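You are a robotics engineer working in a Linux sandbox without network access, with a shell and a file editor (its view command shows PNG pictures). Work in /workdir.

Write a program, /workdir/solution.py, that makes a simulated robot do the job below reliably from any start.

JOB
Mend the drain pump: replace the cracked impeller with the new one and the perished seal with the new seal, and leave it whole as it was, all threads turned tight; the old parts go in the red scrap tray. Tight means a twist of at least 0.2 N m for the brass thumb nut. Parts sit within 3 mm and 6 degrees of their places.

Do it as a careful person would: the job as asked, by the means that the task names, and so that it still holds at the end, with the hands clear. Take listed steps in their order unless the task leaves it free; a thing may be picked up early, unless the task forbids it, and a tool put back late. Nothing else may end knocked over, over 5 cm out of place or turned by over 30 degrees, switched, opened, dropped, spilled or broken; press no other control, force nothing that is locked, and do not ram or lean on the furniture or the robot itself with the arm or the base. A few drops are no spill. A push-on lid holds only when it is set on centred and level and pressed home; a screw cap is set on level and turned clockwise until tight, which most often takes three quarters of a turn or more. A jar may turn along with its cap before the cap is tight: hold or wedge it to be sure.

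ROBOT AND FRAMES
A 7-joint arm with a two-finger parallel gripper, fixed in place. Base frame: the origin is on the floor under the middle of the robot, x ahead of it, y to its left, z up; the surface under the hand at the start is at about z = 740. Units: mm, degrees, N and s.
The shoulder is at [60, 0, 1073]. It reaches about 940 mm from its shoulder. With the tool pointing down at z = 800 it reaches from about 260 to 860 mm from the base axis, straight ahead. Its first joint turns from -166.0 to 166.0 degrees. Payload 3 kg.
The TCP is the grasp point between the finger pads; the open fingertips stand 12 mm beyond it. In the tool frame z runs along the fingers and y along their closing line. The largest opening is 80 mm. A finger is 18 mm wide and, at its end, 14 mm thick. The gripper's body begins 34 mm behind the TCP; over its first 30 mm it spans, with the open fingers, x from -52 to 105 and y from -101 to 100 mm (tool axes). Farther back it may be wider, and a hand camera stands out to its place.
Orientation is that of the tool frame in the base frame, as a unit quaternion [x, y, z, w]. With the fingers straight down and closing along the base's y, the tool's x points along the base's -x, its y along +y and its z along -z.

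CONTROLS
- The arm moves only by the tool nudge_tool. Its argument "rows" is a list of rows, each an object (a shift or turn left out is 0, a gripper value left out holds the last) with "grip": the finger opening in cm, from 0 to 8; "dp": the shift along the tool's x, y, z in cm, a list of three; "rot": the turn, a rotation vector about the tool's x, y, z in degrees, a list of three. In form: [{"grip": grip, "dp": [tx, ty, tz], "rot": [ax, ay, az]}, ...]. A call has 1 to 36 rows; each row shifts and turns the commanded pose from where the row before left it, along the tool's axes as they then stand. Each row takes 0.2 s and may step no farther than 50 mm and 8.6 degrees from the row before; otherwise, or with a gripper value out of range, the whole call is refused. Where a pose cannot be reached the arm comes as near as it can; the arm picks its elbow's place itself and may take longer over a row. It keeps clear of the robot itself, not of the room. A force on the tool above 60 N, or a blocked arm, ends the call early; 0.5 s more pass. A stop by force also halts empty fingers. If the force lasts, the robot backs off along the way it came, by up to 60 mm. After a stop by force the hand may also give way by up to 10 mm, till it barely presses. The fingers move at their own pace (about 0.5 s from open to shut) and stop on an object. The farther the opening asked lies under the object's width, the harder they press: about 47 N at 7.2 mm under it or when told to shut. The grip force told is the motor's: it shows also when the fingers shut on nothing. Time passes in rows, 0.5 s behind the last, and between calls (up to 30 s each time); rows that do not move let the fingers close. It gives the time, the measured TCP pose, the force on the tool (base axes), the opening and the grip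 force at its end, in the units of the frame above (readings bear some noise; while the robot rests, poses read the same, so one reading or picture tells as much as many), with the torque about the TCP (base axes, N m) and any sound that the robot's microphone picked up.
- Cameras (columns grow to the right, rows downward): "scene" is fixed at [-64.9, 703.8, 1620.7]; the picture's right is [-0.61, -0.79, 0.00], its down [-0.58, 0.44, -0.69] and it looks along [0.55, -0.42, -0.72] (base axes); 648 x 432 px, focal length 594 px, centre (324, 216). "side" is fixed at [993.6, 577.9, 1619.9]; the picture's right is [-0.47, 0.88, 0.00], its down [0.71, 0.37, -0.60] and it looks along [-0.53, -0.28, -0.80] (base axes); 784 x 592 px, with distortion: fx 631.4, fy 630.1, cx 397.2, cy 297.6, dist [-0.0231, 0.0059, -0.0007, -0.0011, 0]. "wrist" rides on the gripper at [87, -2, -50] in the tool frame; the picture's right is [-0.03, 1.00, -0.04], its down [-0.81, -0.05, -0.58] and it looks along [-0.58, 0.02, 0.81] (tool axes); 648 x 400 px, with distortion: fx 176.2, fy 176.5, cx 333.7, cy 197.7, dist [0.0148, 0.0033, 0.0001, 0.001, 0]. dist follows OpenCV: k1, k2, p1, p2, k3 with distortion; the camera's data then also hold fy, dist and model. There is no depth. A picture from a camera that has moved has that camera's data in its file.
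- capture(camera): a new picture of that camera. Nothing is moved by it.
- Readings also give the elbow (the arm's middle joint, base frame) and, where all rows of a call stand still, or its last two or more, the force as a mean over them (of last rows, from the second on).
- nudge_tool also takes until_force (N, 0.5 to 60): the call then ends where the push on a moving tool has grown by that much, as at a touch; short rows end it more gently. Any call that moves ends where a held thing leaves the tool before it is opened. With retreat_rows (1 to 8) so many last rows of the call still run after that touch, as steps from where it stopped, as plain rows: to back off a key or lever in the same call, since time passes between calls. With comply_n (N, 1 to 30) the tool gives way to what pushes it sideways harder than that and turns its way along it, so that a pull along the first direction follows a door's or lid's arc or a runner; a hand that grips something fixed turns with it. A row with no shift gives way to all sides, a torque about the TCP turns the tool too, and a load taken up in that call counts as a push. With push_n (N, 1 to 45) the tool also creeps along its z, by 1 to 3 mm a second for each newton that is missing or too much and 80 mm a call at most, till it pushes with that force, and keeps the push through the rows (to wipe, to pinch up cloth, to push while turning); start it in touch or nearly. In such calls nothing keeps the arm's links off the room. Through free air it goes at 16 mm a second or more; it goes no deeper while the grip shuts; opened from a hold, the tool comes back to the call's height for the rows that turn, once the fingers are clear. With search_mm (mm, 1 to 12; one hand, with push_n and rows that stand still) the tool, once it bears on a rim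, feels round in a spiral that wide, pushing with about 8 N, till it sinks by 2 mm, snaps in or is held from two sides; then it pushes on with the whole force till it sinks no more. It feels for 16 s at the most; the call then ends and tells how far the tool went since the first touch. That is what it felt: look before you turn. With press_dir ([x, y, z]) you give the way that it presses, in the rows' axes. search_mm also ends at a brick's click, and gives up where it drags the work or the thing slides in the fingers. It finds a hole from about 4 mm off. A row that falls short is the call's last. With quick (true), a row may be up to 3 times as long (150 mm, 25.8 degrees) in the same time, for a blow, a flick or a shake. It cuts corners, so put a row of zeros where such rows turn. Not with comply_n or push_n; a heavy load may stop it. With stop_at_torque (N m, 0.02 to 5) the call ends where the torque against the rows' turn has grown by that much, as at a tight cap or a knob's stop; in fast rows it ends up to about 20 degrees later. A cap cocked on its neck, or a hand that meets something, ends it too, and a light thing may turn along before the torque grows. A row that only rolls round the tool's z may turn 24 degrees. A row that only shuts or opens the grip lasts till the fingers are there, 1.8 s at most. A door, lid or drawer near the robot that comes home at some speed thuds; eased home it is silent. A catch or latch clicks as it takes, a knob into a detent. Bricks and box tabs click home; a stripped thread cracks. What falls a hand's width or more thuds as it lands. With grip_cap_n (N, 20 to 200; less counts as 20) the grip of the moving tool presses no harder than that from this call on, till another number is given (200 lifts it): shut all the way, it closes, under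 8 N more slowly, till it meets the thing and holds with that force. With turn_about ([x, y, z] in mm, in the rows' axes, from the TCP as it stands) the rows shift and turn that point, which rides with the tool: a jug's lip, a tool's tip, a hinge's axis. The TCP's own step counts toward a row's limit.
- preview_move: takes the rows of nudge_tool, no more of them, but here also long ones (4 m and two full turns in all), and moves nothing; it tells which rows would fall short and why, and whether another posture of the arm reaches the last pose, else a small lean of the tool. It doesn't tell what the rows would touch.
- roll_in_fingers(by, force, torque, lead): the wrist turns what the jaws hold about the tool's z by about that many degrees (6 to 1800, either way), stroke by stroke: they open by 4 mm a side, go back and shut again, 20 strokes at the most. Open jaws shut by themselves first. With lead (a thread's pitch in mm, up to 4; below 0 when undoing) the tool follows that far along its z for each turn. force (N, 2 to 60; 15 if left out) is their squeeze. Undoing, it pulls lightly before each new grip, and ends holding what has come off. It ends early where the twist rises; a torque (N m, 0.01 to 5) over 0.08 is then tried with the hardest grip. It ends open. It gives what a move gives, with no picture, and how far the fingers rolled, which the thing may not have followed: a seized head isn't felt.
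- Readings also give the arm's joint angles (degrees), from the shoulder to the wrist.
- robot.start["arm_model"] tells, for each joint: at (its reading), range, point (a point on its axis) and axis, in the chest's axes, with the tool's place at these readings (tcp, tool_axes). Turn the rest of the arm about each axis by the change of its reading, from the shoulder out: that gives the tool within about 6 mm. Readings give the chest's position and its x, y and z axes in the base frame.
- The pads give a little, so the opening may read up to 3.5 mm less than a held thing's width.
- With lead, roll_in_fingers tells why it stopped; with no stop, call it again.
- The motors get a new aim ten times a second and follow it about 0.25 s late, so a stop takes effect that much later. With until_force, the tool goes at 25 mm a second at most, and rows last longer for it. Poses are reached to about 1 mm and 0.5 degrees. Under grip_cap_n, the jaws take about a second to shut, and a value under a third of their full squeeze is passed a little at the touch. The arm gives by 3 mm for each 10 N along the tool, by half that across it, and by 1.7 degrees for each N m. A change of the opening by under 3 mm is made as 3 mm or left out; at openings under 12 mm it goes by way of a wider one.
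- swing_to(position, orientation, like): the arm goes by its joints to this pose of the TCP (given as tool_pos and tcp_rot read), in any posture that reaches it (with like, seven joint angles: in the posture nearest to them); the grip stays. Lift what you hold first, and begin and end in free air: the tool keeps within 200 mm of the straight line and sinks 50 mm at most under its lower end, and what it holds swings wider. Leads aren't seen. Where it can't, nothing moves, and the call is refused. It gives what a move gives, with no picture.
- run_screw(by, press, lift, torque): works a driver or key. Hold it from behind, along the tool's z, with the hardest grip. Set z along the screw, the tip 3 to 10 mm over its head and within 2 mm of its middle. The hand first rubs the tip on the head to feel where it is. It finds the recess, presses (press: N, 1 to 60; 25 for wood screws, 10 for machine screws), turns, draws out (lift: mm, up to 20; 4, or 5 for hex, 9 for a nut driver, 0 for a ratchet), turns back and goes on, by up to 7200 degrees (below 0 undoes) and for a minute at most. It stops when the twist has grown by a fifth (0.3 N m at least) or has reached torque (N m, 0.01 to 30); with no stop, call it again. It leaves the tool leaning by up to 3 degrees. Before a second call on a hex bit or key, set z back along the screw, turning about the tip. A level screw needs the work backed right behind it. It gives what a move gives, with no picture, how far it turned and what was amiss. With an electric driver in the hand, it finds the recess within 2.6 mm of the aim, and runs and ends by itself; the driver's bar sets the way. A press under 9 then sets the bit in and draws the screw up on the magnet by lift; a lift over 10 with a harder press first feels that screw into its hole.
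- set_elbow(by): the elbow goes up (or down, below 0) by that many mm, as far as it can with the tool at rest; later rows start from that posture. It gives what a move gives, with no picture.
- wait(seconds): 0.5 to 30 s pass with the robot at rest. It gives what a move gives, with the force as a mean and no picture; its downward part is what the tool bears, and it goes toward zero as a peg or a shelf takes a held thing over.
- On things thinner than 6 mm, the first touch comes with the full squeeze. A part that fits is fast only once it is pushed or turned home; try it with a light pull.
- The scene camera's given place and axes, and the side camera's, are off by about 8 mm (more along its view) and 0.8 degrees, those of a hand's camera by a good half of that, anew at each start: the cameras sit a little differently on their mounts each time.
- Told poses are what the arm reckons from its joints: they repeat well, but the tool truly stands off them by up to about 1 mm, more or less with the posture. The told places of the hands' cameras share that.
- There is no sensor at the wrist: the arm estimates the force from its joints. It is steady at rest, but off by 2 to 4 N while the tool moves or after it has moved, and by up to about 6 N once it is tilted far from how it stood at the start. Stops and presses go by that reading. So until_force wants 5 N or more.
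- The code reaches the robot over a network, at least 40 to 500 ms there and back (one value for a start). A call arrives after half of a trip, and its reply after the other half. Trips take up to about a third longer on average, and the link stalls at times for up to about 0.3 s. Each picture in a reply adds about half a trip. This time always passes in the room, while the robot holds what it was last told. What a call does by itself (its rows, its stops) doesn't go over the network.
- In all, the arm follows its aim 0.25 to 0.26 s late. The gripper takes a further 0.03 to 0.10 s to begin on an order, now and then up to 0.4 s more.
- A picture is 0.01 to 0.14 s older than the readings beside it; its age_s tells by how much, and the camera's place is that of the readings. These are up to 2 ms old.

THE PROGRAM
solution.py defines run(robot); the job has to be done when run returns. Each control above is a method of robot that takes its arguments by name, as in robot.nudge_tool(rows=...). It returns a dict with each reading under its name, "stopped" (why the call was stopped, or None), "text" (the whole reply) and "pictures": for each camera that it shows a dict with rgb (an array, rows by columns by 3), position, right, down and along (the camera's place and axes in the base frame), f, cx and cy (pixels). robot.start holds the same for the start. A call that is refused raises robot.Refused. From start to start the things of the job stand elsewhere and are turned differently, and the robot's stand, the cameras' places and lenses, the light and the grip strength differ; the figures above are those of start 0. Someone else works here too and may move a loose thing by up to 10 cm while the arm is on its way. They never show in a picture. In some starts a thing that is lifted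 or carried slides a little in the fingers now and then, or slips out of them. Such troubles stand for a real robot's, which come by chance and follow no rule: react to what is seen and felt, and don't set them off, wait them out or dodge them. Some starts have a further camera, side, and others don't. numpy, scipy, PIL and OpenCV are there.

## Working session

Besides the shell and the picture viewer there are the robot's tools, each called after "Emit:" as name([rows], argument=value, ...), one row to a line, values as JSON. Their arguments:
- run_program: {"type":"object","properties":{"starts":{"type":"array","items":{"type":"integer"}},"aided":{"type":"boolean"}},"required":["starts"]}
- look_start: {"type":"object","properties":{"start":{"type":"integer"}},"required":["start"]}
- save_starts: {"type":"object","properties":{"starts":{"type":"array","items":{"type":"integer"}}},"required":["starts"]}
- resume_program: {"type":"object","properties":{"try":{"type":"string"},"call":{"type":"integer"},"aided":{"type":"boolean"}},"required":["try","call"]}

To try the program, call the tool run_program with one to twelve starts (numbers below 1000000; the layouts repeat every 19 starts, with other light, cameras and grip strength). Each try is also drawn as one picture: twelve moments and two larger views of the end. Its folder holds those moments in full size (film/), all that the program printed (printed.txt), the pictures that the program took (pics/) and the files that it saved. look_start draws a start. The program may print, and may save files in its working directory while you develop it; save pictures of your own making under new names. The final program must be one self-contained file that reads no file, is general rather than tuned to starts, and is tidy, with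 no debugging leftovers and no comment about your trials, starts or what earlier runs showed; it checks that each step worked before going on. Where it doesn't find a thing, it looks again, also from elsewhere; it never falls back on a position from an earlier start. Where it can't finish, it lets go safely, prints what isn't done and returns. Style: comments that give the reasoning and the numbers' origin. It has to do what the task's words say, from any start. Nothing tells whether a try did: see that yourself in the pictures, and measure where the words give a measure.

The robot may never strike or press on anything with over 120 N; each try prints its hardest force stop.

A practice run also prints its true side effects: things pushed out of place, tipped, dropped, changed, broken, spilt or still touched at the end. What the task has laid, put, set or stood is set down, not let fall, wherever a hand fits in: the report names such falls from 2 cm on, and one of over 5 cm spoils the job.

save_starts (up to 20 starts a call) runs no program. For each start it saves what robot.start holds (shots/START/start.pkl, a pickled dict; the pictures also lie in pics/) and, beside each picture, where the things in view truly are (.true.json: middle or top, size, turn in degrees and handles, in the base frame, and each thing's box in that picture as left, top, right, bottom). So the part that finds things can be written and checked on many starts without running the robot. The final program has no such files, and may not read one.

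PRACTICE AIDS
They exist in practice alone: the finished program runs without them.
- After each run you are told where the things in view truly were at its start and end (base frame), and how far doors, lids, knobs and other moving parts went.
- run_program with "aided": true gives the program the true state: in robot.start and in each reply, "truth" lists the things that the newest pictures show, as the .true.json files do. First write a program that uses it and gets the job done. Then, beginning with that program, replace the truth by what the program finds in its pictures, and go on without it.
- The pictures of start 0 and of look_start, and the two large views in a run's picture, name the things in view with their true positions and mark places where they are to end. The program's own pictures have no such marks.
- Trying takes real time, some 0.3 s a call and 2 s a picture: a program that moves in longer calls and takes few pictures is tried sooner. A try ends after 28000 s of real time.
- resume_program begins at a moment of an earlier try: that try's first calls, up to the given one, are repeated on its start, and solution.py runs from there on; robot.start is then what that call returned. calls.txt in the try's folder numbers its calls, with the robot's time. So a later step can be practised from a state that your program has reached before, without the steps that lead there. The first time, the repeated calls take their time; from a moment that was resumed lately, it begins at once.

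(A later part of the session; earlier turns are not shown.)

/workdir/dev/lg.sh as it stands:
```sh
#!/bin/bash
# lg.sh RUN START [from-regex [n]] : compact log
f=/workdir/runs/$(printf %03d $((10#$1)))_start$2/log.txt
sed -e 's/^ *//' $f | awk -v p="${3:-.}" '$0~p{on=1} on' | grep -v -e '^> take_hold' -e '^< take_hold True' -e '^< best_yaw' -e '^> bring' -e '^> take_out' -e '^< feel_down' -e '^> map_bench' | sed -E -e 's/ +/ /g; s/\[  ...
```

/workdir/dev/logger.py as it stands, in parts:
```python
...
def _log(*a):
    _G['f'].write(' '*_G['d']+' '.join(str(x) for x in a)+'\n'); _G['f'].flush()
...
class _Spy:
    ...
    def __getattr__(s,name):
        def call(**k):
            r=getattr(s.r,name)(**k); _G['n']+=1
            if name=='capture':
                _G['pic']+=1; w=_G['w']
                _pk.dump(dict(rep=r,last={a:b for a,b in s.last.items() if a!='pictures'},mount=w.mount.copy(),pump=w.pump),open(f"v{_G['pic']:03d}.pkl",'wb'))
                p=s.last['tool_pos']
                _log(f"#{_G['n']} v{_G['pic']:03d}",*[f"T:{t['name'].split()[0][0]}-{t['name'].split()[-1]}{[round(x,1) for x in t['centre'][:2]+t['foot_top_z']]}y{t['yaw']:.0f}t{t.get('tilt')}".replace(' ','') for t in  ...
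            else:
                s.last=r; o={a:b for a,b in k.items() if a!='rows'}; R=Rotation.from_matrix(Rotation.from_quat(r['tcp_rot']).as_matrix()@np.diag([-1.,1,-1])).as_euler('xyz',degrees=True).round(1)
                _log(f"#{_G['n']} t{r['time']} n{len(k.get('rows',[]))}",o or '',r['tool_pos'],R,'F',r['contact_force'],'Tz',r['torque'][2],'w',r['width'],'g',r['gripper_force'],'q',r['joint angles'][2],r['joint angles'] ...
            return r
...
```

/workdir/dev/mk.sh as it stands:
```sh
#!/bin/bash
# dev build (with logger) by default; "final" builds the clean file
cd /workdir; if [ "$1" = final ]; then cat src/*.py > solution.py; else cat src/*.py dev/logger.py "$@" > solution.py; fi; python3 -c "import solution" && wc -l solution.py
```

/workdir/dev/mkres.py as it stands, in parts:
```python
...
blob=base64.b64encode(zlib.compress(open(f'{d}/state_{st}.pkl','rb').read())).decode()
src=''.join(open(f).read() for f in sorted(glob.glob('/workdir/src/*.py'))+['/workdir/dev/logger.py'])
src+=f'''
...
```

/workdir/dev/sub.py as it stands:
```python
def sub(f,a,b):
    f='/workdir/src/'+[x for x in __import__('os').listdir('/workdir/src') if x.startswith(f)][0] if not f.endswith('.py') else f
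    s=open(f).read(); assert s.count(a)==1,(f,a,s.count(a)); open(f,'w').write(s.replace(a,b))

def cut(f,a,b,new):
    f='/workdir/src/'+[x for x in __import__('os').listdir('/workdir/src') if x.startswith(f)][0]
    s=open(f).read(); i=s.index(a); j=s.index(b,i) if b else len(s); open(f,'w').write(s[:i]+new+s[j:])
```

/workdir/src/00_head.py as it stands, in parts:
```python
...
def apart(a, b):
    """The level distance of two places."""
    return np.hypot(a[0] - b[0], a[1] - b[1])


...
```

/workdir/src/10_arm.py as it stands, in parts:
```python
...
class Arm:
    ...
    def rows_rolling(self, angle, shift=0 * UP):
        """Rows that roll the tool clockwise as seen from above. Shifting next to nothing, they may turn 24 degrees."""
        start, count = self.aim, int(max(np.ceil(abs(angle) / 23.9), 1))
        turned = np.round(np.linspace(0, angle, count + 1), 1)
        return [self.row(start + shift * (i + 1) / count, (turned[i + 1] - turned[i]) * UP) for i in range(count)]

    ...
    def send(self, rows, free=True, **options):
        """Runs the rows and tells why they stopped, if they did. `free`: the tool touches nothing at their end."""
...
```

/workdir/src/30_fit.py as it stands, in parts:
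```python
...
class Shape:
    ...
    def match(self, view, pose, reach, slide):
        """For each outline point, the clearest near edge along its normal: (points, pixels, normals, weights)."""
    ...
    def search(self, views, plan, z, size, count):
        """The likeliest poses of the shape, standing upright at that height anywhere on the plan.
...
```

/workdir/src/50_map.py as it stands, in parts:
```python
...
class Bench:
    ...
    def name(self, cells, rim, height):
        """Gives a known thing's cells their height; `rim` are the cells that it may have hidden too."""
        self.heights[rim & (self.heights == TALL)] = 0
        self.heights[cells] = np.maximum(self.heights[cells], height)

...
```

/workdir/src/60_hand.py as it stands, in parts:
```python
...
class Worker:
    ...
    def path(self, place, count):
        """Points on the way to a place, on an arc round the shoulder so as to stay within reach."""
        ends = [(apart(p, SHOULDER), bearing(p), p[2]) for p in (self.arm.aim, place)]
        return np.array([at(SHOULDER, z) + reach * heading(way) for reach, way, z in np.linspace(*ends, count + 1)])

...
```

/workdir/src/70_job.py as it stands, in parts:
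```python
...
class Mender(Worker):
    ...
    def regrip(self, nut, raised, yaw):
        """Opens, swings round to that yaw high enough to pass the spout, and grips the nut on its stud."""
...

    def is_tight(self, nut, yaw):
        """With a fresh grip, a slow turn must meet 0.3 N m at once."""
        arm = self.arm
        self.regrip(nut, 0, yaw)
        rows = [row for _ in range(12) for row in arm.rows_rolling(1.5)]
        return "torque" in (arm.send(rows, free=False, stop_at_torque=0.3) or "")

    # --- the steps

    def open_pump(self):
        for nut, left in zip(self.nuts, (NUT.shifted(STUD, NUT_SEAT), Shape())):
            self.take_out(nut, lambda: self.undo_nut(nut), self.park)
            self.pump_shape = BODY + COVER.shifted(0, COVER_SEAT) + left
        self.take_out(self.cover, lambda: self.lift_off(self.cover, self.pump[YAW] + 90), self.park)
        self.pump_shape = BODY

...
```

Emit:
run_program(starts=[1,6,8,13], aided=true)

```text
start 1: the program ran to its end; ended at 770 s after 424 calls; force stops 0; side effects: none; picture: runs/028_start1/film.png
truly, at the start (base frame, mm): drain pump middle [485.0, 474.0, 785.0], turned -49.0 degrees; new impeller middle [644.0, 141.0, 750.0], turned 175.0 degrees; new seal middle [543.0, 122.0, 749.0], turned -75.0 degrees; pump cover middle [485.0, 474.0, 833.0], turned -49.0 degrees; brass thumb nut middle [452.0, 512.0, 828.0], turned -49.0 degrees; brass thumb nut middle [519.0, 435.0, 828.0], turned -49.0 degrees; perished seal middle [485.0, 474.0, 811.0], turned -49.0 degrees; pump scrap top [352.0, 611.0, 738.0], turned -66.0 degrees; rice box middle [381.0, 292.0, 829.0], turned 67.0 degrees
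truly, at the end (base frame, mm): drain pump middle [485.0, 473.0, 785.0], turned -49.0 degrees; new impeller middle [486.0, 473.0, 816.0], turned -48.0 degrees; new seal middle [486.0, 473.0, 811.0], turned 40.0 degrees; pump cover middle [486.0, 474.0, 833.0], turned -49.0 degrees; brass thumb nut middle [452.0, 511.0, 828.0], turned 16.0 degrees; brass thumb nut middle [519.0, 435.0, 828.0], turned 26.0 degrees; cracked impeller middle [315.0, 571.0, 754.0], turned -136.0 degrees; perished seal middle [359.0, 620.0, 741.0], turned -97.0 degrees; pump scrap top [353.0, 613.0, 738.0], turned -66.0 degrees; rice box middle [381.0, 292.0, 829.0], turned 67.0 degrees; red scrap tray middle [353.0, 613.0, 747.0], turned -66.0 degrees
The pump is mended.

start 6: the program ran to its end; ended at 700 s after 368 calls; force stops 0; side effects: none; picture: runs/028_start6/film.png
truly, at the start (base frame, mm): drain pump middle [546.0, 568.0, 798.0], turned -96.0 degrees; new impeller middle [425.0, 384.0, 764.0], turned -82.0 degrees; new seal middle [645.0, 207.0, 763.0], turned -75.0 degrees; pump cover middle [546.0, 568.0, 846.0], turned -96.0 degrees; brass thumb nut middle [552.0, 619.0, 841.0], turned -96.0 degrees; brass thumb nut middle [541.0, 518.0, 841.0], turned -96.0 degrees; perished seal middle [546.0, 568.0, 825.0], turned -96.0 degrees; pump scrap top [477.0, 733.0, 752.0], turned -61.0 degrees; peas tin middle [391.0, 269.0, 802.0], turned 173.0 degrees; spares board middle [598.0, 195.0, 753.0], turned -75.0 degrees
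truly, at the end (base frame, mm): drain pump middle [545.0, 569.0, 798.0], turned -96.0 degrees; new impeller middle [545.0, 569.0, 828.0], turned 146.0 degrees; new seal middle [545.0, 569.0, 825.0], turned -5.0 degrees; pump cover middle [546.0, 569.0, 846.0], turned -96.0 degrees; brass thumb nut middle [550.0, 619.0, 841.0], turned -32.0 degrees; brass thumb nut middle [540.0, 518.0, 841.0], turned 15.0 degrees; cracked impeller middle [447.0, 693.0, 768.0], turned -95.0 degrees; perished seal middle [482.0, 742.0, 755.0], turned -80.0 degrees; pump scrap top [477.0, 734.0, 752.0], turned -61.0 degrees; lubricant can middle [335.0, 521.0, 842.0], turned 64.0 degrees; red scrap tray middle [477.0, 734.0, 761.0], turned -61.0 degrees
The pump is mended.

start 8: the program ran to its end; ended at 832 s after 382 calls; force stops 0; side effects: none; picture: runs/028_start8/film.png
truly, at the start (base frame, mm): drain pump middle [540.0, 525.0, 787.0], turned -85.0 degrees; new impeller middle [386.0, 321.0, 749.0], turned -46.0 degrees; new seal middle [636.0, 236.0, 747.0], turned -71.0 degrees; pump cover middle [540.0, 524.0, 840.0], turned -85.0 degrees; brass thumb nut middle [534.0, 580.0, 835.0], turned -85.0 degrees; brass thumb nut middle [545.0, 469.0, 835.0], turned -85.0 degrees; pump scrap top [483.0, 749.0, 736.0], turned -116.0 degrees; hand cream tube middle [342.0, 480.0, 824.0], turned -126.0 degrees
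truly, at the end (base frame, mm): drain pump middle [539.0, 525.0, 787.0], turned -85.0 degrees; new impeller middle [539.0, 525.0, 820.0], turned -142.0 degrees; new seal middle [540.0, 524.0, 816.0], turned 6.0 degrees; pump cover middle [540.0, 524.0, 840.0], turned -85.0 degrees; brass thumb nut middle [534.0, 580.0, 835.0], turned -38.0 degrees; brass thumb nut middle [544.0, 469.0, 835.0], turned 17.0 degrees; cracked impeller middle [427.0, 747.0, 753.0], turned -81.0 degrees; perished seal middle [498.0, 748.0, 739.0], turned -119.0 degrees; pump scrap top [484.0, 750.0, 736.0], turned -116.0 degrees; hand cream tube middle [342.0, 480.0, 824.0], turned -126.0 degrees; red scrap tray middle [484.0, 750.0, 745.0], turned -116.0 degrees
The pump is mended.

start 13: the program ran to its end; ended at 719 s after 384 calls; force stops 0; side effects: none; picture: runs/028_start13/film.png
truly, at the start (base frame, mm): drain pump middle [514.0, 474.0, 794.0], turned -148.0 degrees; new impeller middle [588.0, 324.0, 757.0], turned -67.0 degrees; new seal middle [590.0, 104.0, 756.0], turned -99.0 degrees; pump cover middle [514.0, 474.0, 846.0], turned -148.0 degrees; brass thumb nut middle [561.0, 503.0, 840.0], turned -148.0 degrees; brass thumb nut middle [468.0, 445.0, 840.0], turned -148.0 degrees; pump scrap top [482.0, 700.0, 744.0], turned -60.0 degrees; red scrap tray middle [482.0, 700.0, 753.0], turned -60.0 degrees
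truly, at the end (base frame, mm): drain pump middle [514.0, 474.0, 794.0], turned -148.0 degrees; new impeller middle [514.0, 474.0, 826.0], turned -157.0 degrees; new seal middle [515.0, 474.0, 823.0], turned -59.0 degrees; pump cover middle [514.0, 475.0, 846.0], turned -148.0 degrees; brass thumb nut middle [560.0, 503.0, 840.0], turned -137.0 degrees; brass thumb nut middle [468.0, 445.0, 840.0], turned -129.0 degrees; cracked impeller middle [452.0, 658.0, 761.0], turned -145.0 degrees; perished seal middle [486.0, 715.0, 748.0], turned -65.0 degrees; pump scrap top [482.0, 700.0, 744.0], turned -60.0 degrees; peas tin middle [743.0, 591.0, 795.0], turned -133.0 degrees; red scrap tray middle [482.0, 700.0, 753.0], turned -60.0 degrees
The pump is mended.
```

```bash
cd /workdir; mkdir -p bak && cp -r src bak/src_028; cat > dev/sm.py <<'E'
import sys,glob,re
for run in sys.argv[1:]:
  for d in sorted(glob.glob(f'/workdir/runs/{int(run):03d}_start*'),key=lambda x:int(x.split('start')[1])):
    L=[l.strip() for l in open(d+'/log.txt')]; o=[]; cnt=0; lk=[]
    def flush():
        global cnt
        if cnt: o.append(f'r{cnt}'); cnt=0
    wr=None; stock=False
    for i,l in enumerate(L):
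        if l.startswith('STATE take_stock'): stock=True
        if l.startswith('> regrip'): cnt+=1; continue
        e=None
        if l.startswith('> wring'): wr=0
        elif wr is not None:
            if l[0]=='#' and re.search(r' n[345] ',l): wr+=1
            else: o.append(f'w{wr}'); wr=None
        if m:=re.match(r'> (undo_nut|lift_off \w|fit_\w\w|do_up|seek \w+|is_tight)',l): e={'undo_nut':'|U','do_up':'|D','is_tight':'t'}.get(m[1],'|'+m[1].replace('lift_off ','off-'))
        elif m:=re.match(r'< proud (\S+)',l): e=f'p{float(m[1]):.1f}'
        elif 'search_mm' in l: e='S'
        elif 'STOP' in l and 'torque' in l.split('STOP')[1]: e='T'+re.search(r'Tz (\S+)',l)[1]
        elif 'LEFT' in l: e='left'
        elif 'passed its' in l: e='FORCE'
        elif l.startswith('!') and not L[i-1].startswith('!'): e='!'+l.split('(',1)[1][5:34]
        elif l.startswith('< spot False'): e='nospot'
        elif l.startswith('< take_hold False'): e='nohold'
        elif stock and l.startswith('L 1v') and float(l.split()[-1])<.22: e='L'+l.split()[-1]
        elif l.startswith('SLID'): e=l
        if m:=re.search(r'(sound|heard)\S*=(.*)',l):
            if m[2] not in('None','[]',''): e=(e or '')+'<'+m[2][:20]+'>'
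        if e: flush(); o.append(e)
    flush(); print(d.split('start')[1]+':',*o)
E
python3 dev/sm.py 28; dev/lg.sh 28 13 "do_up_nut" 300 | grep -e stop_at -e is_tight | sed -E "s/ t[0-9.]+//; s/'stop_at_torque': //" | sed -n '7,13p' | cut -c1-130
```

```text
1: |U r8 |U r8 |off-c p0.8 |off-c p0.9 w8 |off-p p1.1 |fit_im S w2 p0.5 |fit_se L0.17 p0.0 L0.06 nospot |seek cover |fit_co left<thud> !cover slipped from the finger |seek cover |fit_co |D r8 T0.07 t r1 T-0.22 |D r8 T-0.15 t r1 T-0.11
6: |U r8 |U r8 |off-c p0.5 |off-c p0.3 w12 |off-p p0.5 |fit_im S w9 p0.0 |fit_se p0.2 |fit_co |D r7 T0.08 t r1 T0.01 |D r7 T-0.21 t r1 T-0.14
8: |U r8 |U r8 |off-c p0.4 |off-c p-0.0 w12 |off-p p0.1 |fit_im S w2 p0.0 |fit_se p0.2 |fit_co |D S r7 T-0.19 t r1 T-0.13 |D r7 T-0.33 t r1 T0.15
13: |U r8 |U r8 |off-c p0.5 |off-c p0.0 w17 |off-p p0.3 |fit_im w5 p0.1 |fit_se L0.13 L0.21 p0.1 |fit_co |D r8 T0.22 t r1 T0.13 |D S r9 T0.29 t r1 T0.04
#321 n14 {0.35} [468.0,445.4,852.5] [0.2 -0.1 -47.5] F [2.3,0.0,0.2] Tz 0.21 w 27.8 g 33.8 
#324 n14 {0.35} [468.1,445.3,852.1] [0. 0. -29.4] F [0.7,-0.5,0.6] Tz 0.22 w 27.6 g 33.7 STOP in row 14: torque
> is_tight thumb nut 240.50
#327 n12 {0.3} [468.4,445.8,850.8] [0.2 0.1 -119.7] F [0.7,-0.5,2.3] Tz 0.13 w 27.6 g 33.9 STOP in row 2: torque
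< is_tight True
#353 n14 {0.35} [559.6,503.9,857.2] [-0.1 -0.2 -50.2] F [-2.7,-2.7,2.3] Tz 0.18 w 27.8 g 33.5 
#356 n14 {0.35} [560.5,502.9,856.2] [0. -0.1 -50.1] F [0.5,-0.7,1.0] Tz 0.23 w 27.6 g 34.1 
```

View /workdir/runs/028_start13/film.png

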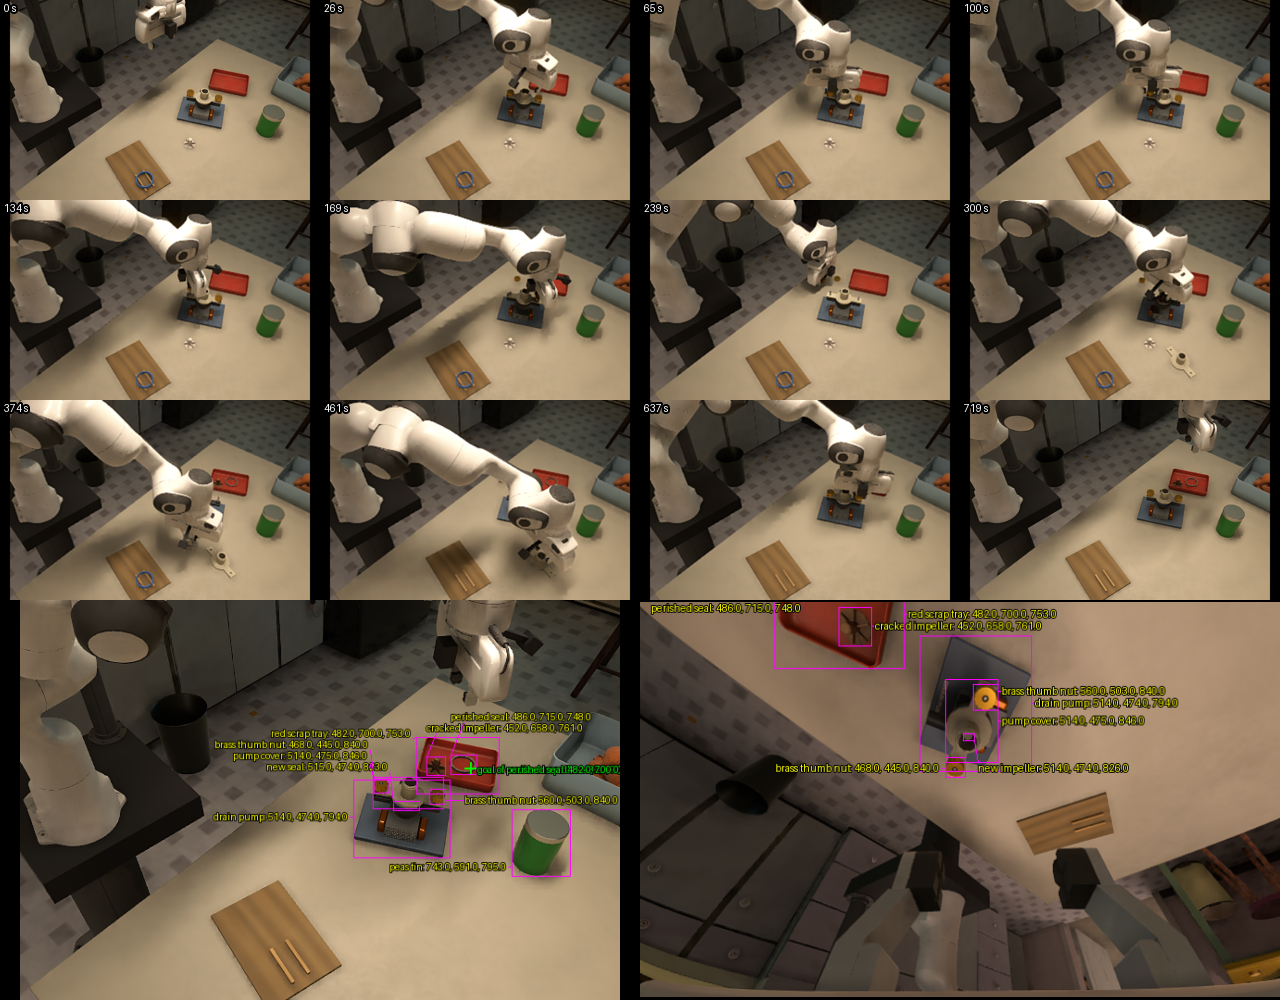

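```bash
cd /workdir && T=1 W=200 dev/lg.sh 28 1 "close_pump" 100 | grep -v -e "^L" -e "^> [sflt]" | awk '/in_hand/{on=1} on' | head -14 | sed -E 's/ F \[.*\] Tz [^ ]*//'; T=1 dev/lg.sh 28 1 "close_pump" 100 | grep -o "T:p-cover[^ ]*"; grep -h -o "STOP.*LEFT.*" runs/028_start1/log.txt; python3 - <<'E'
import sys; sys.path.insert(0,'/workdir/dev')
from sub import *
cut('70','    def is_tight(','    # --- the steps','''    def is_tight(self, nut, yaw):
        """With a fresh grip, the hand winds on a little and reads at rest what twist the nut bears."""
        arm = self.arm
        self.regrip(nut, 0, yaw)
        slack, twists = arm.reply["torque"][2], []
        for _ in range(3):
            arm.send(arm.rows_rolling(2) + [{}], free=False)
            twists.append(arm.reply["torque"][2] - slack)
        return np.median(twists) > 0.3      # the 0.2 N m wanted, and 0.1 that a reading may be off

''')
sub('dev/logger.py',"""            else:
                s.last=r;""","""                if w.held:
                    key=w.held.name.replace('cover','pump cover'); c=[t for t in r.get('truth') or [] if key in t['name'] and apart(t['centre'],p)<45]
                    if c:
                        t=min(c,key=lambda t:apart(t['centre'],p)); e=(np.array(t['centre'])-p)@w.arm.axes+(0,0,w.held.height/2)-w.held.in_hand[0]
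                        _log('SLID' if np.linalg.norm(e)>3.2 or t.get('tilt',0)>3 else 'H',w.held.name[:7].replace(' ','-')+str(e.round().astype(int)).replace(' ',',')+f"t{t.get('tilt')}")
            else:
                s.last=r;""")
sub('dev/sm.py',"elif 'LEFT' in l","""elif l.startswith('< is_tight'): t=[float(re.search(r'Tz (\\S+)',x)[1]) for x in L[i-8:i] if x[0]=='#'][-4:]; e='/'.join(f'{x-t[0]:.2f}'[1:] for x in t[1:])+l[11]
        elif 'LEFT' in l""")
sub('dev/sm.py',"""e='T'+re.search(r'Tz (\\S+)',l)[1]""","e='T'")
sub('dev/sm.py',"|is_tight)",")")
E
dev/mk.sh
```

```text
in_hand ([-0.23 -0. 26.95],89.81)
#287 t502.0 n5 [679.5,276.2,785.2] [-0.1 0.2 -57.5] w 29.4 g 67.5 
#288 t503.4 n4 [679.0,276.1,918.1] [-0.1 0.2 -57.5] w 0.0 g 51.7 STOP in row 4: LEFT heard=thud
! line_up Lost('the cover slipped from the fingers')
! slip_on Lost('the cover slipped from the fingers')
! fit_cover Lost('the cover slipped from the fingers')
#289 t505.1 n5 [678.5,275.7,1083.6] [-0.1 0.2 -57.5] w 0.0 g 52.3 
#290 t508.1 n12 [648.4,361.8,1082.3] [-0.3 18.1 31.5] w 0.0 g 51.8 
#291 t509.6 n2 [648.4,361.8,1082.7] [-0.3 18.1 31.6] w 80.0 g 0.0 
#292 v030
#293 t511.3 n5 [722.3,196.4,1083.5] [0.1 17.9 16.4] w 80.0 g 0.0 
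#294 v031
< find_part [678.03 279.58 733.98 17.02]
> pick_up cover
T:p-cover[679.0,277.0,734.0,771.0]y-148t0
T:p-cover[677.0,280.0,734.0,771.0]y-163t0
T:p-cover[484.0,474.0,849.0,886.0]y-4
STOP in row 4:  LEFT heard=thud
1543 solution.py
```

Emit:
run_program(starts=[0,2,3,4,5,7,9,10], aided=true)

```text
start 0: the program ran to its end; ended at 159 s after 72 calls; force stops 1, the hardest at 60 N; side effects: none; picture: runs/029_start0/film.png
truly, at the start (base frame, mm): drain pump middle [444.0, 399.0, 794.0], turned -72.0 degrees; new impeller middle [480.0, 152.0, 757.0], turned -2.0 degrees; new seal middle [544.0, 35.0, 756.0], turned -79.0 degrees; pump cover middle [444.0, 399.0, 845.0], turned -72.0 degrees; brass thumb nut middle [427.0, 450.0, 840.0], turned -72.0 degrees; brass thumb nut middle [461.0, 348.0, 840.0], turned -72.0 degrees; pump scrap top [548.0, 588.0, 744.0], turned -133.0 degrees; peaches jar middle [337.0, 182.0, 803.0], turned 137.0 degrees; spares board middle [498.0, 27.0, 746.0], turned -79.0 degrees
truly, at the end (base frame, mm): drain pump middle [444.0, 399.0, 794.0], turned -72.0 degrees; new impeller middle [480.0, 152.0, 757.0], turned -2.0 degrees; new seal middle [544.0, 35.0, 756.0], turned -79.0 degrees; pump cover middle [444.0, 399.0, 845.0], turned -71.0 degrees; brass thumb nut middle [427.0, 450.0, 840.0], turned -71.0 degrees; brass thumb nut middle [461.0, 348.0, 846.0], turned 6.0 degrees; pump scrap top [548.0, 588.0, 744.0], turned -133.0 degrees; red scrap tray middle [548.0, 588.0, 752.0], turned -133.0 degrees; peaches jar middle [337.0, 182.0, 803.0], turned 137.0 degrees
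truly, parts that move: brown carton back bottom flap turns from 90 (shut) to 0 (open) degrees: 0 at the start, 0 to 0 on the way, 0 at the end; brown carton back wall turns from 90 (shut) to 0 (open) degrees: 178 at the start, 178 to 178 on the way, 178 at the end
Stopped, as the arm stopped: stopped in row 8: the force on the tool passed its limit at 60 N (the readings are from after the stop); the commanded pose is now the measured one. Not done: taking off the nuts and the cover; scrapping the old impeller and seal; fitting the new impeller; fitting the new seal; refitting the cover and tightening the nuts.

start 2: the program ran to its end; ended at 745 s after 397 calls; force stops 0; side effects: none; picture: runs/029_start2/film.png
truly, at the start (base frame, mm): drain pump middle [468.0, 390.0, 788.0], turned -142.0 degrees; new impeller middle [524.0, 240.0, 751.0], turned 33.0 degrees; new seal middle [668.0, 120.0, 748.0], turned -68.0 degrees; pump cover middle [468.0, 390.0, 840.0], turned -142.0 degrees; brass thumb nut middle [511.0, 424.0, 834.0], turned -142.0 degrees; brass thumb nut middle [425.0, 357.0, 834.0], turned -142.0 degrees; perished seal middle [468.0, 390.0, 816.0], turned -142.0 degrees; pump scrap top [332.0, 613.0, 737.0], turned -89.0 degrees; lubricant can middle [115.0, 529.0, 828.0], turned 19.0 degrees; red scrap tray middle [332.0, 613.0, 746.0], turned -89.0 degrees
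truly, at the end (base frame, mm): drain pump middle [467.0, 390.0, 788.0], turned -141.0 degrees; new impeller middle [467.0, 390.0, 820.0], turned -19.0 degrees; new seal middle [467.0, 390.0, 816.0], turned -52.0 degrees; pump cover middle [467.0, 390.0, 840.0], turned -142.0 degrees; brass thumb nut middle [509.0, 424.0, 834.0], turned -146.0 degrees; brass thumb nut middle [424.0, 356.0, 834.0], turned -148.0 degrees; cracked impeller middle [293.0, 601.0, 755.0], turned -126.0 degrees; perished seal middle [344.0, 618.0, 741.0], turned -90.0 degrees; pump scrap top [332.0, 614.0, 737.0], turned -89.0 degrees; red scrap tray middle [332.0, 614.0, 746.0], turned -89.0 degrees
The pump is mended.

start 3: the program ran to its end; ended at 757 s after 408 calls; force stops 0; side effects: none; picture: runs/029_start3/film.png
truly, at the start (base frame, mm): drain pump middle [643.0, 250.0, 795.0], turned -131.0 degrees; new impeller middle [531.0, 41.0, 764.0], turned -63.0 degrees; new seal middle [579.0, -26.0, 756.0], turned -109.0 degrees; pump cover middle [643.0, 250.0, 846.0], turned -131.0 degrees; brass thumb nut middle [679.0, 291.0, 841.0], turned -131.0 degrees; brass thumb nut middle [607.0, 209.0, 841.0], turned -131.0 degrees; perished seal middle [643.0, 250.0, 823.0], turned -131.0 degrees; pump scrap top [508.0, 541.0, 744.0], turned -89.0 degrees; spares board middle [529.0, -9.0, 746.0], turned -110.0 degrees; pickles jar middle [360.0, 318.0, 803.0], turned 93.0 degrees
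truly, at the end (base frame, mm): drain pump middle [642.0, 249.0, 795.0], turned -131.0 degrees; new impeller middle [642.0, 249.0, 827.0], turned -79.0 degrees; new seal middle [642.0, 250.0, 823.0], turned -42.0 degrees; pump cover middle [642.0, 249.0, 846.0], turned -131.0 degrees; brass thumb nut middle [714.0, 58.0, 749.0], turned -93.0 degrees; brass thumb nut middle [606.0, 208.0, 841.0], turned 38.0 degrees; cracked impeller middle [456.0, 524.0, 762.0], turned -112.0 degrees; perished seal middle [521.0, 551.0, 748.0], turned -91.0 degrees; pump scrap top [509.0, 542.0, 744.0], turned -89.0 degrees; pickles jar middle [360.0, 318.0, 803.0], turned 93.0 degrees; spares board middle [529.0, -9.0, 746.0], turned -110.0 degrees
Stopped, as a thumb nut won't tighten. Not done: refitting the cover and tightening the nuts.

start 4: the program ran to its end; ended at 804 s after 448 calls; force stops 0; side effects: none; picture: runs/029_start4/film.png
truly, at the start (base frame, mm): drain pump middle [655.0, 185.0, 785.0], turned -96.0 degrees; new impeller middle [392.0, 58.0, 749.0], turned 120.0 degrees; new seal middle [547.0, -155.0, 748.0], turned -103.0 degrees; pump cover middle [655.0, 185.0, 835.0], turned -96.0 degrees; brass thumb nut middle [661.0, 238.0, 829.0], turned -96.0 degrees; brass thumb nut middle [650.0, 133.0, 829.0], turned -96.0 degrees; perished seal middle [655.0, 185.0, 812.0], turned -96.0 degrees; pump scrap top [648.0, 393.0, 736.0], turned -99.0 degrees; spares board middle [499.0, -144.0, 738.0], turned -103.0 degrees
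truly, at the end (base frame, mm): drain pump middle [655.0, 186.0, 785.0], turned -96.0 degrees; new impeller middle [655.0, 187.0, 816.0], turned 145.0 degrees; new seal middle [656.0, 186.0, 812.0], turned -1.0 degrees; pump cover middle [655.0, 186.0, 834.0], turned -96.0 degrees; brass thumb nut middle [661.0, 239.0, 829.0], turned 96.0 degrees; brass thumb nut middle [650.0, 134.0, 829.0], turned 146.0 degrees; cracked impeller middle [601.0, 380.0, 753.0], turned -88.0 degrees; perished seal middle [662.0, 401.0, 739.0], turned -100.0 degrees; pump scrap top [649.0, 394.0, 736.0], turned -99.0 degrees; red scrap tray middle [649.0, 394.0, 745.0], turned -99.0 degrees
The pump is mended.

start 5: the program ran to its end; ended at 914 s after 418 calls; force stops 0; side effects: none; picture: runs/029_start5/film.png
truly, at the start (base frame, mm): drain pump middle [607.0, 464.0, 796.0], turned -127.0 degrees; new impeller middle [750.0, 61.0, 760.0], turned -50.0 degrees; new seal middle [532.0, 95.0, 758.0], turned -94.0 degrees; pump cover middle [607.0, 464.0, 848.0], turned -127.0 degrees; brass thumb nut middle [639.0, 507.0, 842.0], turned -127.0 degrees; brass thumb nut middle [574.0, 420.0, 842.0], turned -127.0 degrees; pump scrap top [533.0, 675.0, 747.0], turned -79.0 degrees; spares board middle [480.0, 99.0, 749.0], turned -94.0 degrees
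truly, at the end (base frame, mm): drain pump middle [606.0, 463.0, 796.0], turned -126.0 degrees; new impeller middle [606.0, 463.0, 828.0], turned -66.0 degrees; new seal middle [606.0, 464.0, 824.0], turned -38.0 degrees; pump cover middle [606.0, 465.0, 848.0], turned -127.0 degrees; brass thumb nut middle [638.0, 507.0, 842.0], turned 74.0 degrees; brass thumb nut middle [574.0, 420.0, 842.0], turned 102.0 degrees; cracked impeller middle [492.0, 648.0, 764.0], turned -120.0 degrees; perished seal middle [544.0, 685.0, 750.0], turned -80.0 degrees; pump scrap top [533.0, 675.0, 747.0], turned -79.0 degrees; red scrap tray middle [533.0, 675.0, 756.0], turned -79.0 degrees
The pump is mended.

start 7: the program ran to its end; ended at 764 s after 407 calls; force stops 0; side effects: none; picture: runs/029_start7/film.png
truly, at the start (base frame, mm): drain pump middle [810.0, 213.0, 799.0], turned -83.0 degrees; new impeller middle [499.0, 155.0, 763.0], turned 22.0 degrees; new seal middle [667.0, -99.0, 761.0], turned -112.0 degrees; pump cover middle [810.0, 213.0, 849.0], turned -83.0 degrees; brass thumb nut middle [804.0, 265.0, 844.0], turned -83.0 degrees; brass thumb nut middle [817.0, 160.0, 844.0], turned -83.0 degrees; perished seal middle [810.0, 213.0, 826.0], turned -83.0 degrees; pump scrap top [760.0, 490.0, 750.0], turned -102.0 degrees; spares board middle [621.0, -81.0, 752.0], turned -112.0 degrees
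truly, at the end (base frame, mm): drain pump middle [810.0, 214.0, 799.0], turned -84.0 degrees; new impeller middle [810.0, 214.0, 830.0], turned 94.0 degrees; new seal middle [810.0, 214.0, 826.0], turned 6.0 degrees; pump cover middle [810.0, 213.0, 849.0], turned -84.0 degrees; brass thumb nut middle [804.0, 266.0, 844.0], turned 177.0 degrees; brass thumb nut middle [815.0, 161.0, 844.0], turned -112.0 degrees; cracked impeller middle [713.0, 479.0, 767.0], turned -72.0 degrees; perished seal middle [775.0, 497.0, 754.0], turned -103.0 degrees; pump scrap top [764.0, 491.0, 750.0], turned -102.0 degrees; peaches jar middle [574.0, 327.0, 809.0], turned 155.0 degrees; red scrap tray middle [764.0, 491.0, 759.0], turned -102.0 degrees; rice box middle [941.0, -67.0, 841.0], turned -47.0 degrees
The pump is mended.

start 9: the program ran to its end; ended at 845 s after 451 calls; force stops 0; side effects: none; picture: runs/029_start9/film.png
truly, at the start (base frame, mm): drain pump middle [521.0, 394.0, 794.0], turned -45.0 degrees; new impeller middle [790.0, 236.0, 759.0], turned 144.0 degrees; new seal middle [642.0, 123.0, 759.0], turned -88.0 degrees; pump cover middle [521.0, 394.0, 843.0], turned -45.0 degrees; brass thumb nut middle [485.0, 430.0, 838.0], turned -45.0 degrees; brass thumb nut middle [558.0, 357.0, 838.0], turned -45.0 degrees; pump scrap top [559.0, 639.0, 746.0], turned -80.0 degrees
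truly, at the end (base frame, mm): drain pump middle [520.0, 397.0, 794.0], turned -45.0 degrees; new impeller middle [520.0, 397.0, 825.0], turned -106.0 degrees; new seal middle [520.0, 397.0, 821.0], turned 44.0 degrees; pump cover middle [520.0, 396.0, 843.0], turned -46.0 degrees; brass thumb nut middle [484.0, 433.0, 838.0], turned -41.0 degrees; brass thumb nut middle [557.0, 360.0, 838.0], turned 116.0 degrees; cracked impeller middle [510.0, 612.0, 763.0], turned 137.0 degrees; perished seal middle [568.0, 645.0, 750.0], turned -87.0 degrees; pump scrap top [559.0, 640.0, 746.0], turned -80.0 degrees; black beans tin middle [762.0, 421.0, 798.0], turned -3.0 degrees; red scrap tray middle [559.0, 640.0, 754.0], turned -80.0 degrees
The pump is mended.

start 10: the program ran to its end; ended at 751 s after 400 calls; force stops 0; side effects: none; picture: runs/029_start10/film.png
truly, at the start (base frame, mm): drain pump middle [511.0, 511.0, 798.0], turned -55.0 degrees; new impeller middle [610.0, 140.0, 763.0], turned -75.0 degrees; new seal middle [544.0, 192.0, 761.0], turned -93.0 degrees; pump cover middle [511.0, 511.0, 846.0], turned -55.0 degrees; brass thumb nut middle [482.0, 553.0, 841.0], turned -55.0 degrees; brass thumb nut middle [540.0, 470.0, 841.0], turned -55.0 degrees; perished seal middle [511.0, 511.0, 824.0], turned -55.0 degrees; pump scrap top [403.0, 665.0, 751.0], turned -67.0 degrees; spares board middle [495.0, 195.0, 752.0], turned -93.0 degrees
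truly, at the end (base frame, mm): drain pump middle [510.0, 511.0, 798.0], turned -55.0 degrees; new impeller middle [510.0, 511.0, 828.0], turned 9.0 degrees; new seal middle [510.0, 511.0, 824.0], turned 34.0 degrees; pump cover middle [510.0, 510.0, 846.0], turned -55.0 degrees; brass thumb nut middle [481.0, 553.0, 841.0], turned -53.0 degrees; brass thumb nut middle [539.0, 469.0, 841.0], turned 24.0 degrees; cracked impeller middle [372.0, 627.0, 767.0], turned -50.0 degrees; perished seal middle [410.0, 681.0, 754.0], turned -67.0 degrees; pump scrap top [403.0, 667.0, 751.0], turned -67.0 degrees; red scrap tray middle [403.0, 667.0, 759.0], turned -67.0 degrees
The pump is mended.
```

```bash
cd /workdir && python3 dev/sm.py 29
```

```text
0: |U r9 left !thumb nut slipped from the fi |seek thumb FORCE FORCE FORCE FORCE FORCE
2: |U r9 |U r9 |off-c p0.6 |off-c p0.3 w15 |off-p p0.7 |fit_im L0.21 w5 p0.2 |fit_se p-0.2 |fit_co |D r9 T r1 .17/.11/.33F r1 T r1 .56/.67/.70T |D r9 T r1 .47/.34/.45T
3: |U r8 |U r8 |off-c p0.5 |off-c p0.1 w7 |off-p p0.4 |fit_im S w6 p0.0 |fit_se L0.16 L0.21 p-0.3 |fit_co |D r8 T r1 .06/.00/.13F r1 T r1 .15/.04/.09F r1 T r1 .01/.09/.23F r1 T r1 .16/.10/.12F r1 T r1 .05/.02/.04F r1 T r1 .25/.19/0.03F r1 T r1 .30/.07/.05F r1 T r1 .31/.24/.22F r1 T r1 .10/.20/.11F r1 T r1 .02/.10/0.11F !umb nut won't tighten")
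4: |U r8 |U r8 |off-c p0.5 |off-c p0.0 w11 |off-p p0.5 |fit_im S w3 p0.0 |fit_se L-0.01 !new seal slipped from the fin |seek new |fit_se L-0.02 !new seal slipped from the fin |seek new SLID new-sea[,2,,1,-3]t0 |fit_se p-0.1 |fit_co |D r8 T r1 .10/0.02/0.06F r1 T r1 .52/.58/.56T |D r8 T r1 .20/.27/.32F r1 T r1 .00/0.14/.03F r1 T r1 .30/.26/.34T
5: |U r8 |U r8 |off-c p0.3 |off-c p-0.2 w17 |off-p p0.3 |fit_im S w9 p0.2 |fit_se L0.21 p0.0 |fit_co |D r8 T r1 .85/.75/.65T |D r8 T r1 .12/.13/.09F r1 T r1 .02/.06/.32F r1 T r1 .45/.06/.18F r1 T r1 .67/.28/.55T
7: |U r8 |U r8 |off-c p0.7 |off-c p0.1 w9 |off-p p0.1 |fit_im w5 p0.0 |fit_se L0.20 p0.4 |fit_co |D r8 T r1 .14/0.39/.40F r1 T r1 .63/.91/.92T |D r8 T r1 .63/.57/.44T
9: |U r9 |U r10 |off-c p0.7 |off-c p0.0 w13 |off-p p0.5 L0.03 nospot |seek new |fit_im SLID new-imp[-1,,0,,0]t6 S SLID new-imp[,0,,0,-1]t6 S SLID new-imp[0,0,1]t6 S w8 p0.3 |fit_se p0.1 |fit_co |D r9 T r1 .35/.43/.46T |D r9 T r1 .35/.17/.17F r1 T r1 .89/.42/.51T
10: |U r8 |U r8 |off-c p0.8 |off-c p0.7 w11 |off-p p0.8 |fit_im S w9 p-0.4 |fit_se p-0.2 |fit_co |D r8 T r1 .07/.23/.17F r1 T r1 .44/.41/.56T |D r8 T r1 .62/.77/.36T
```

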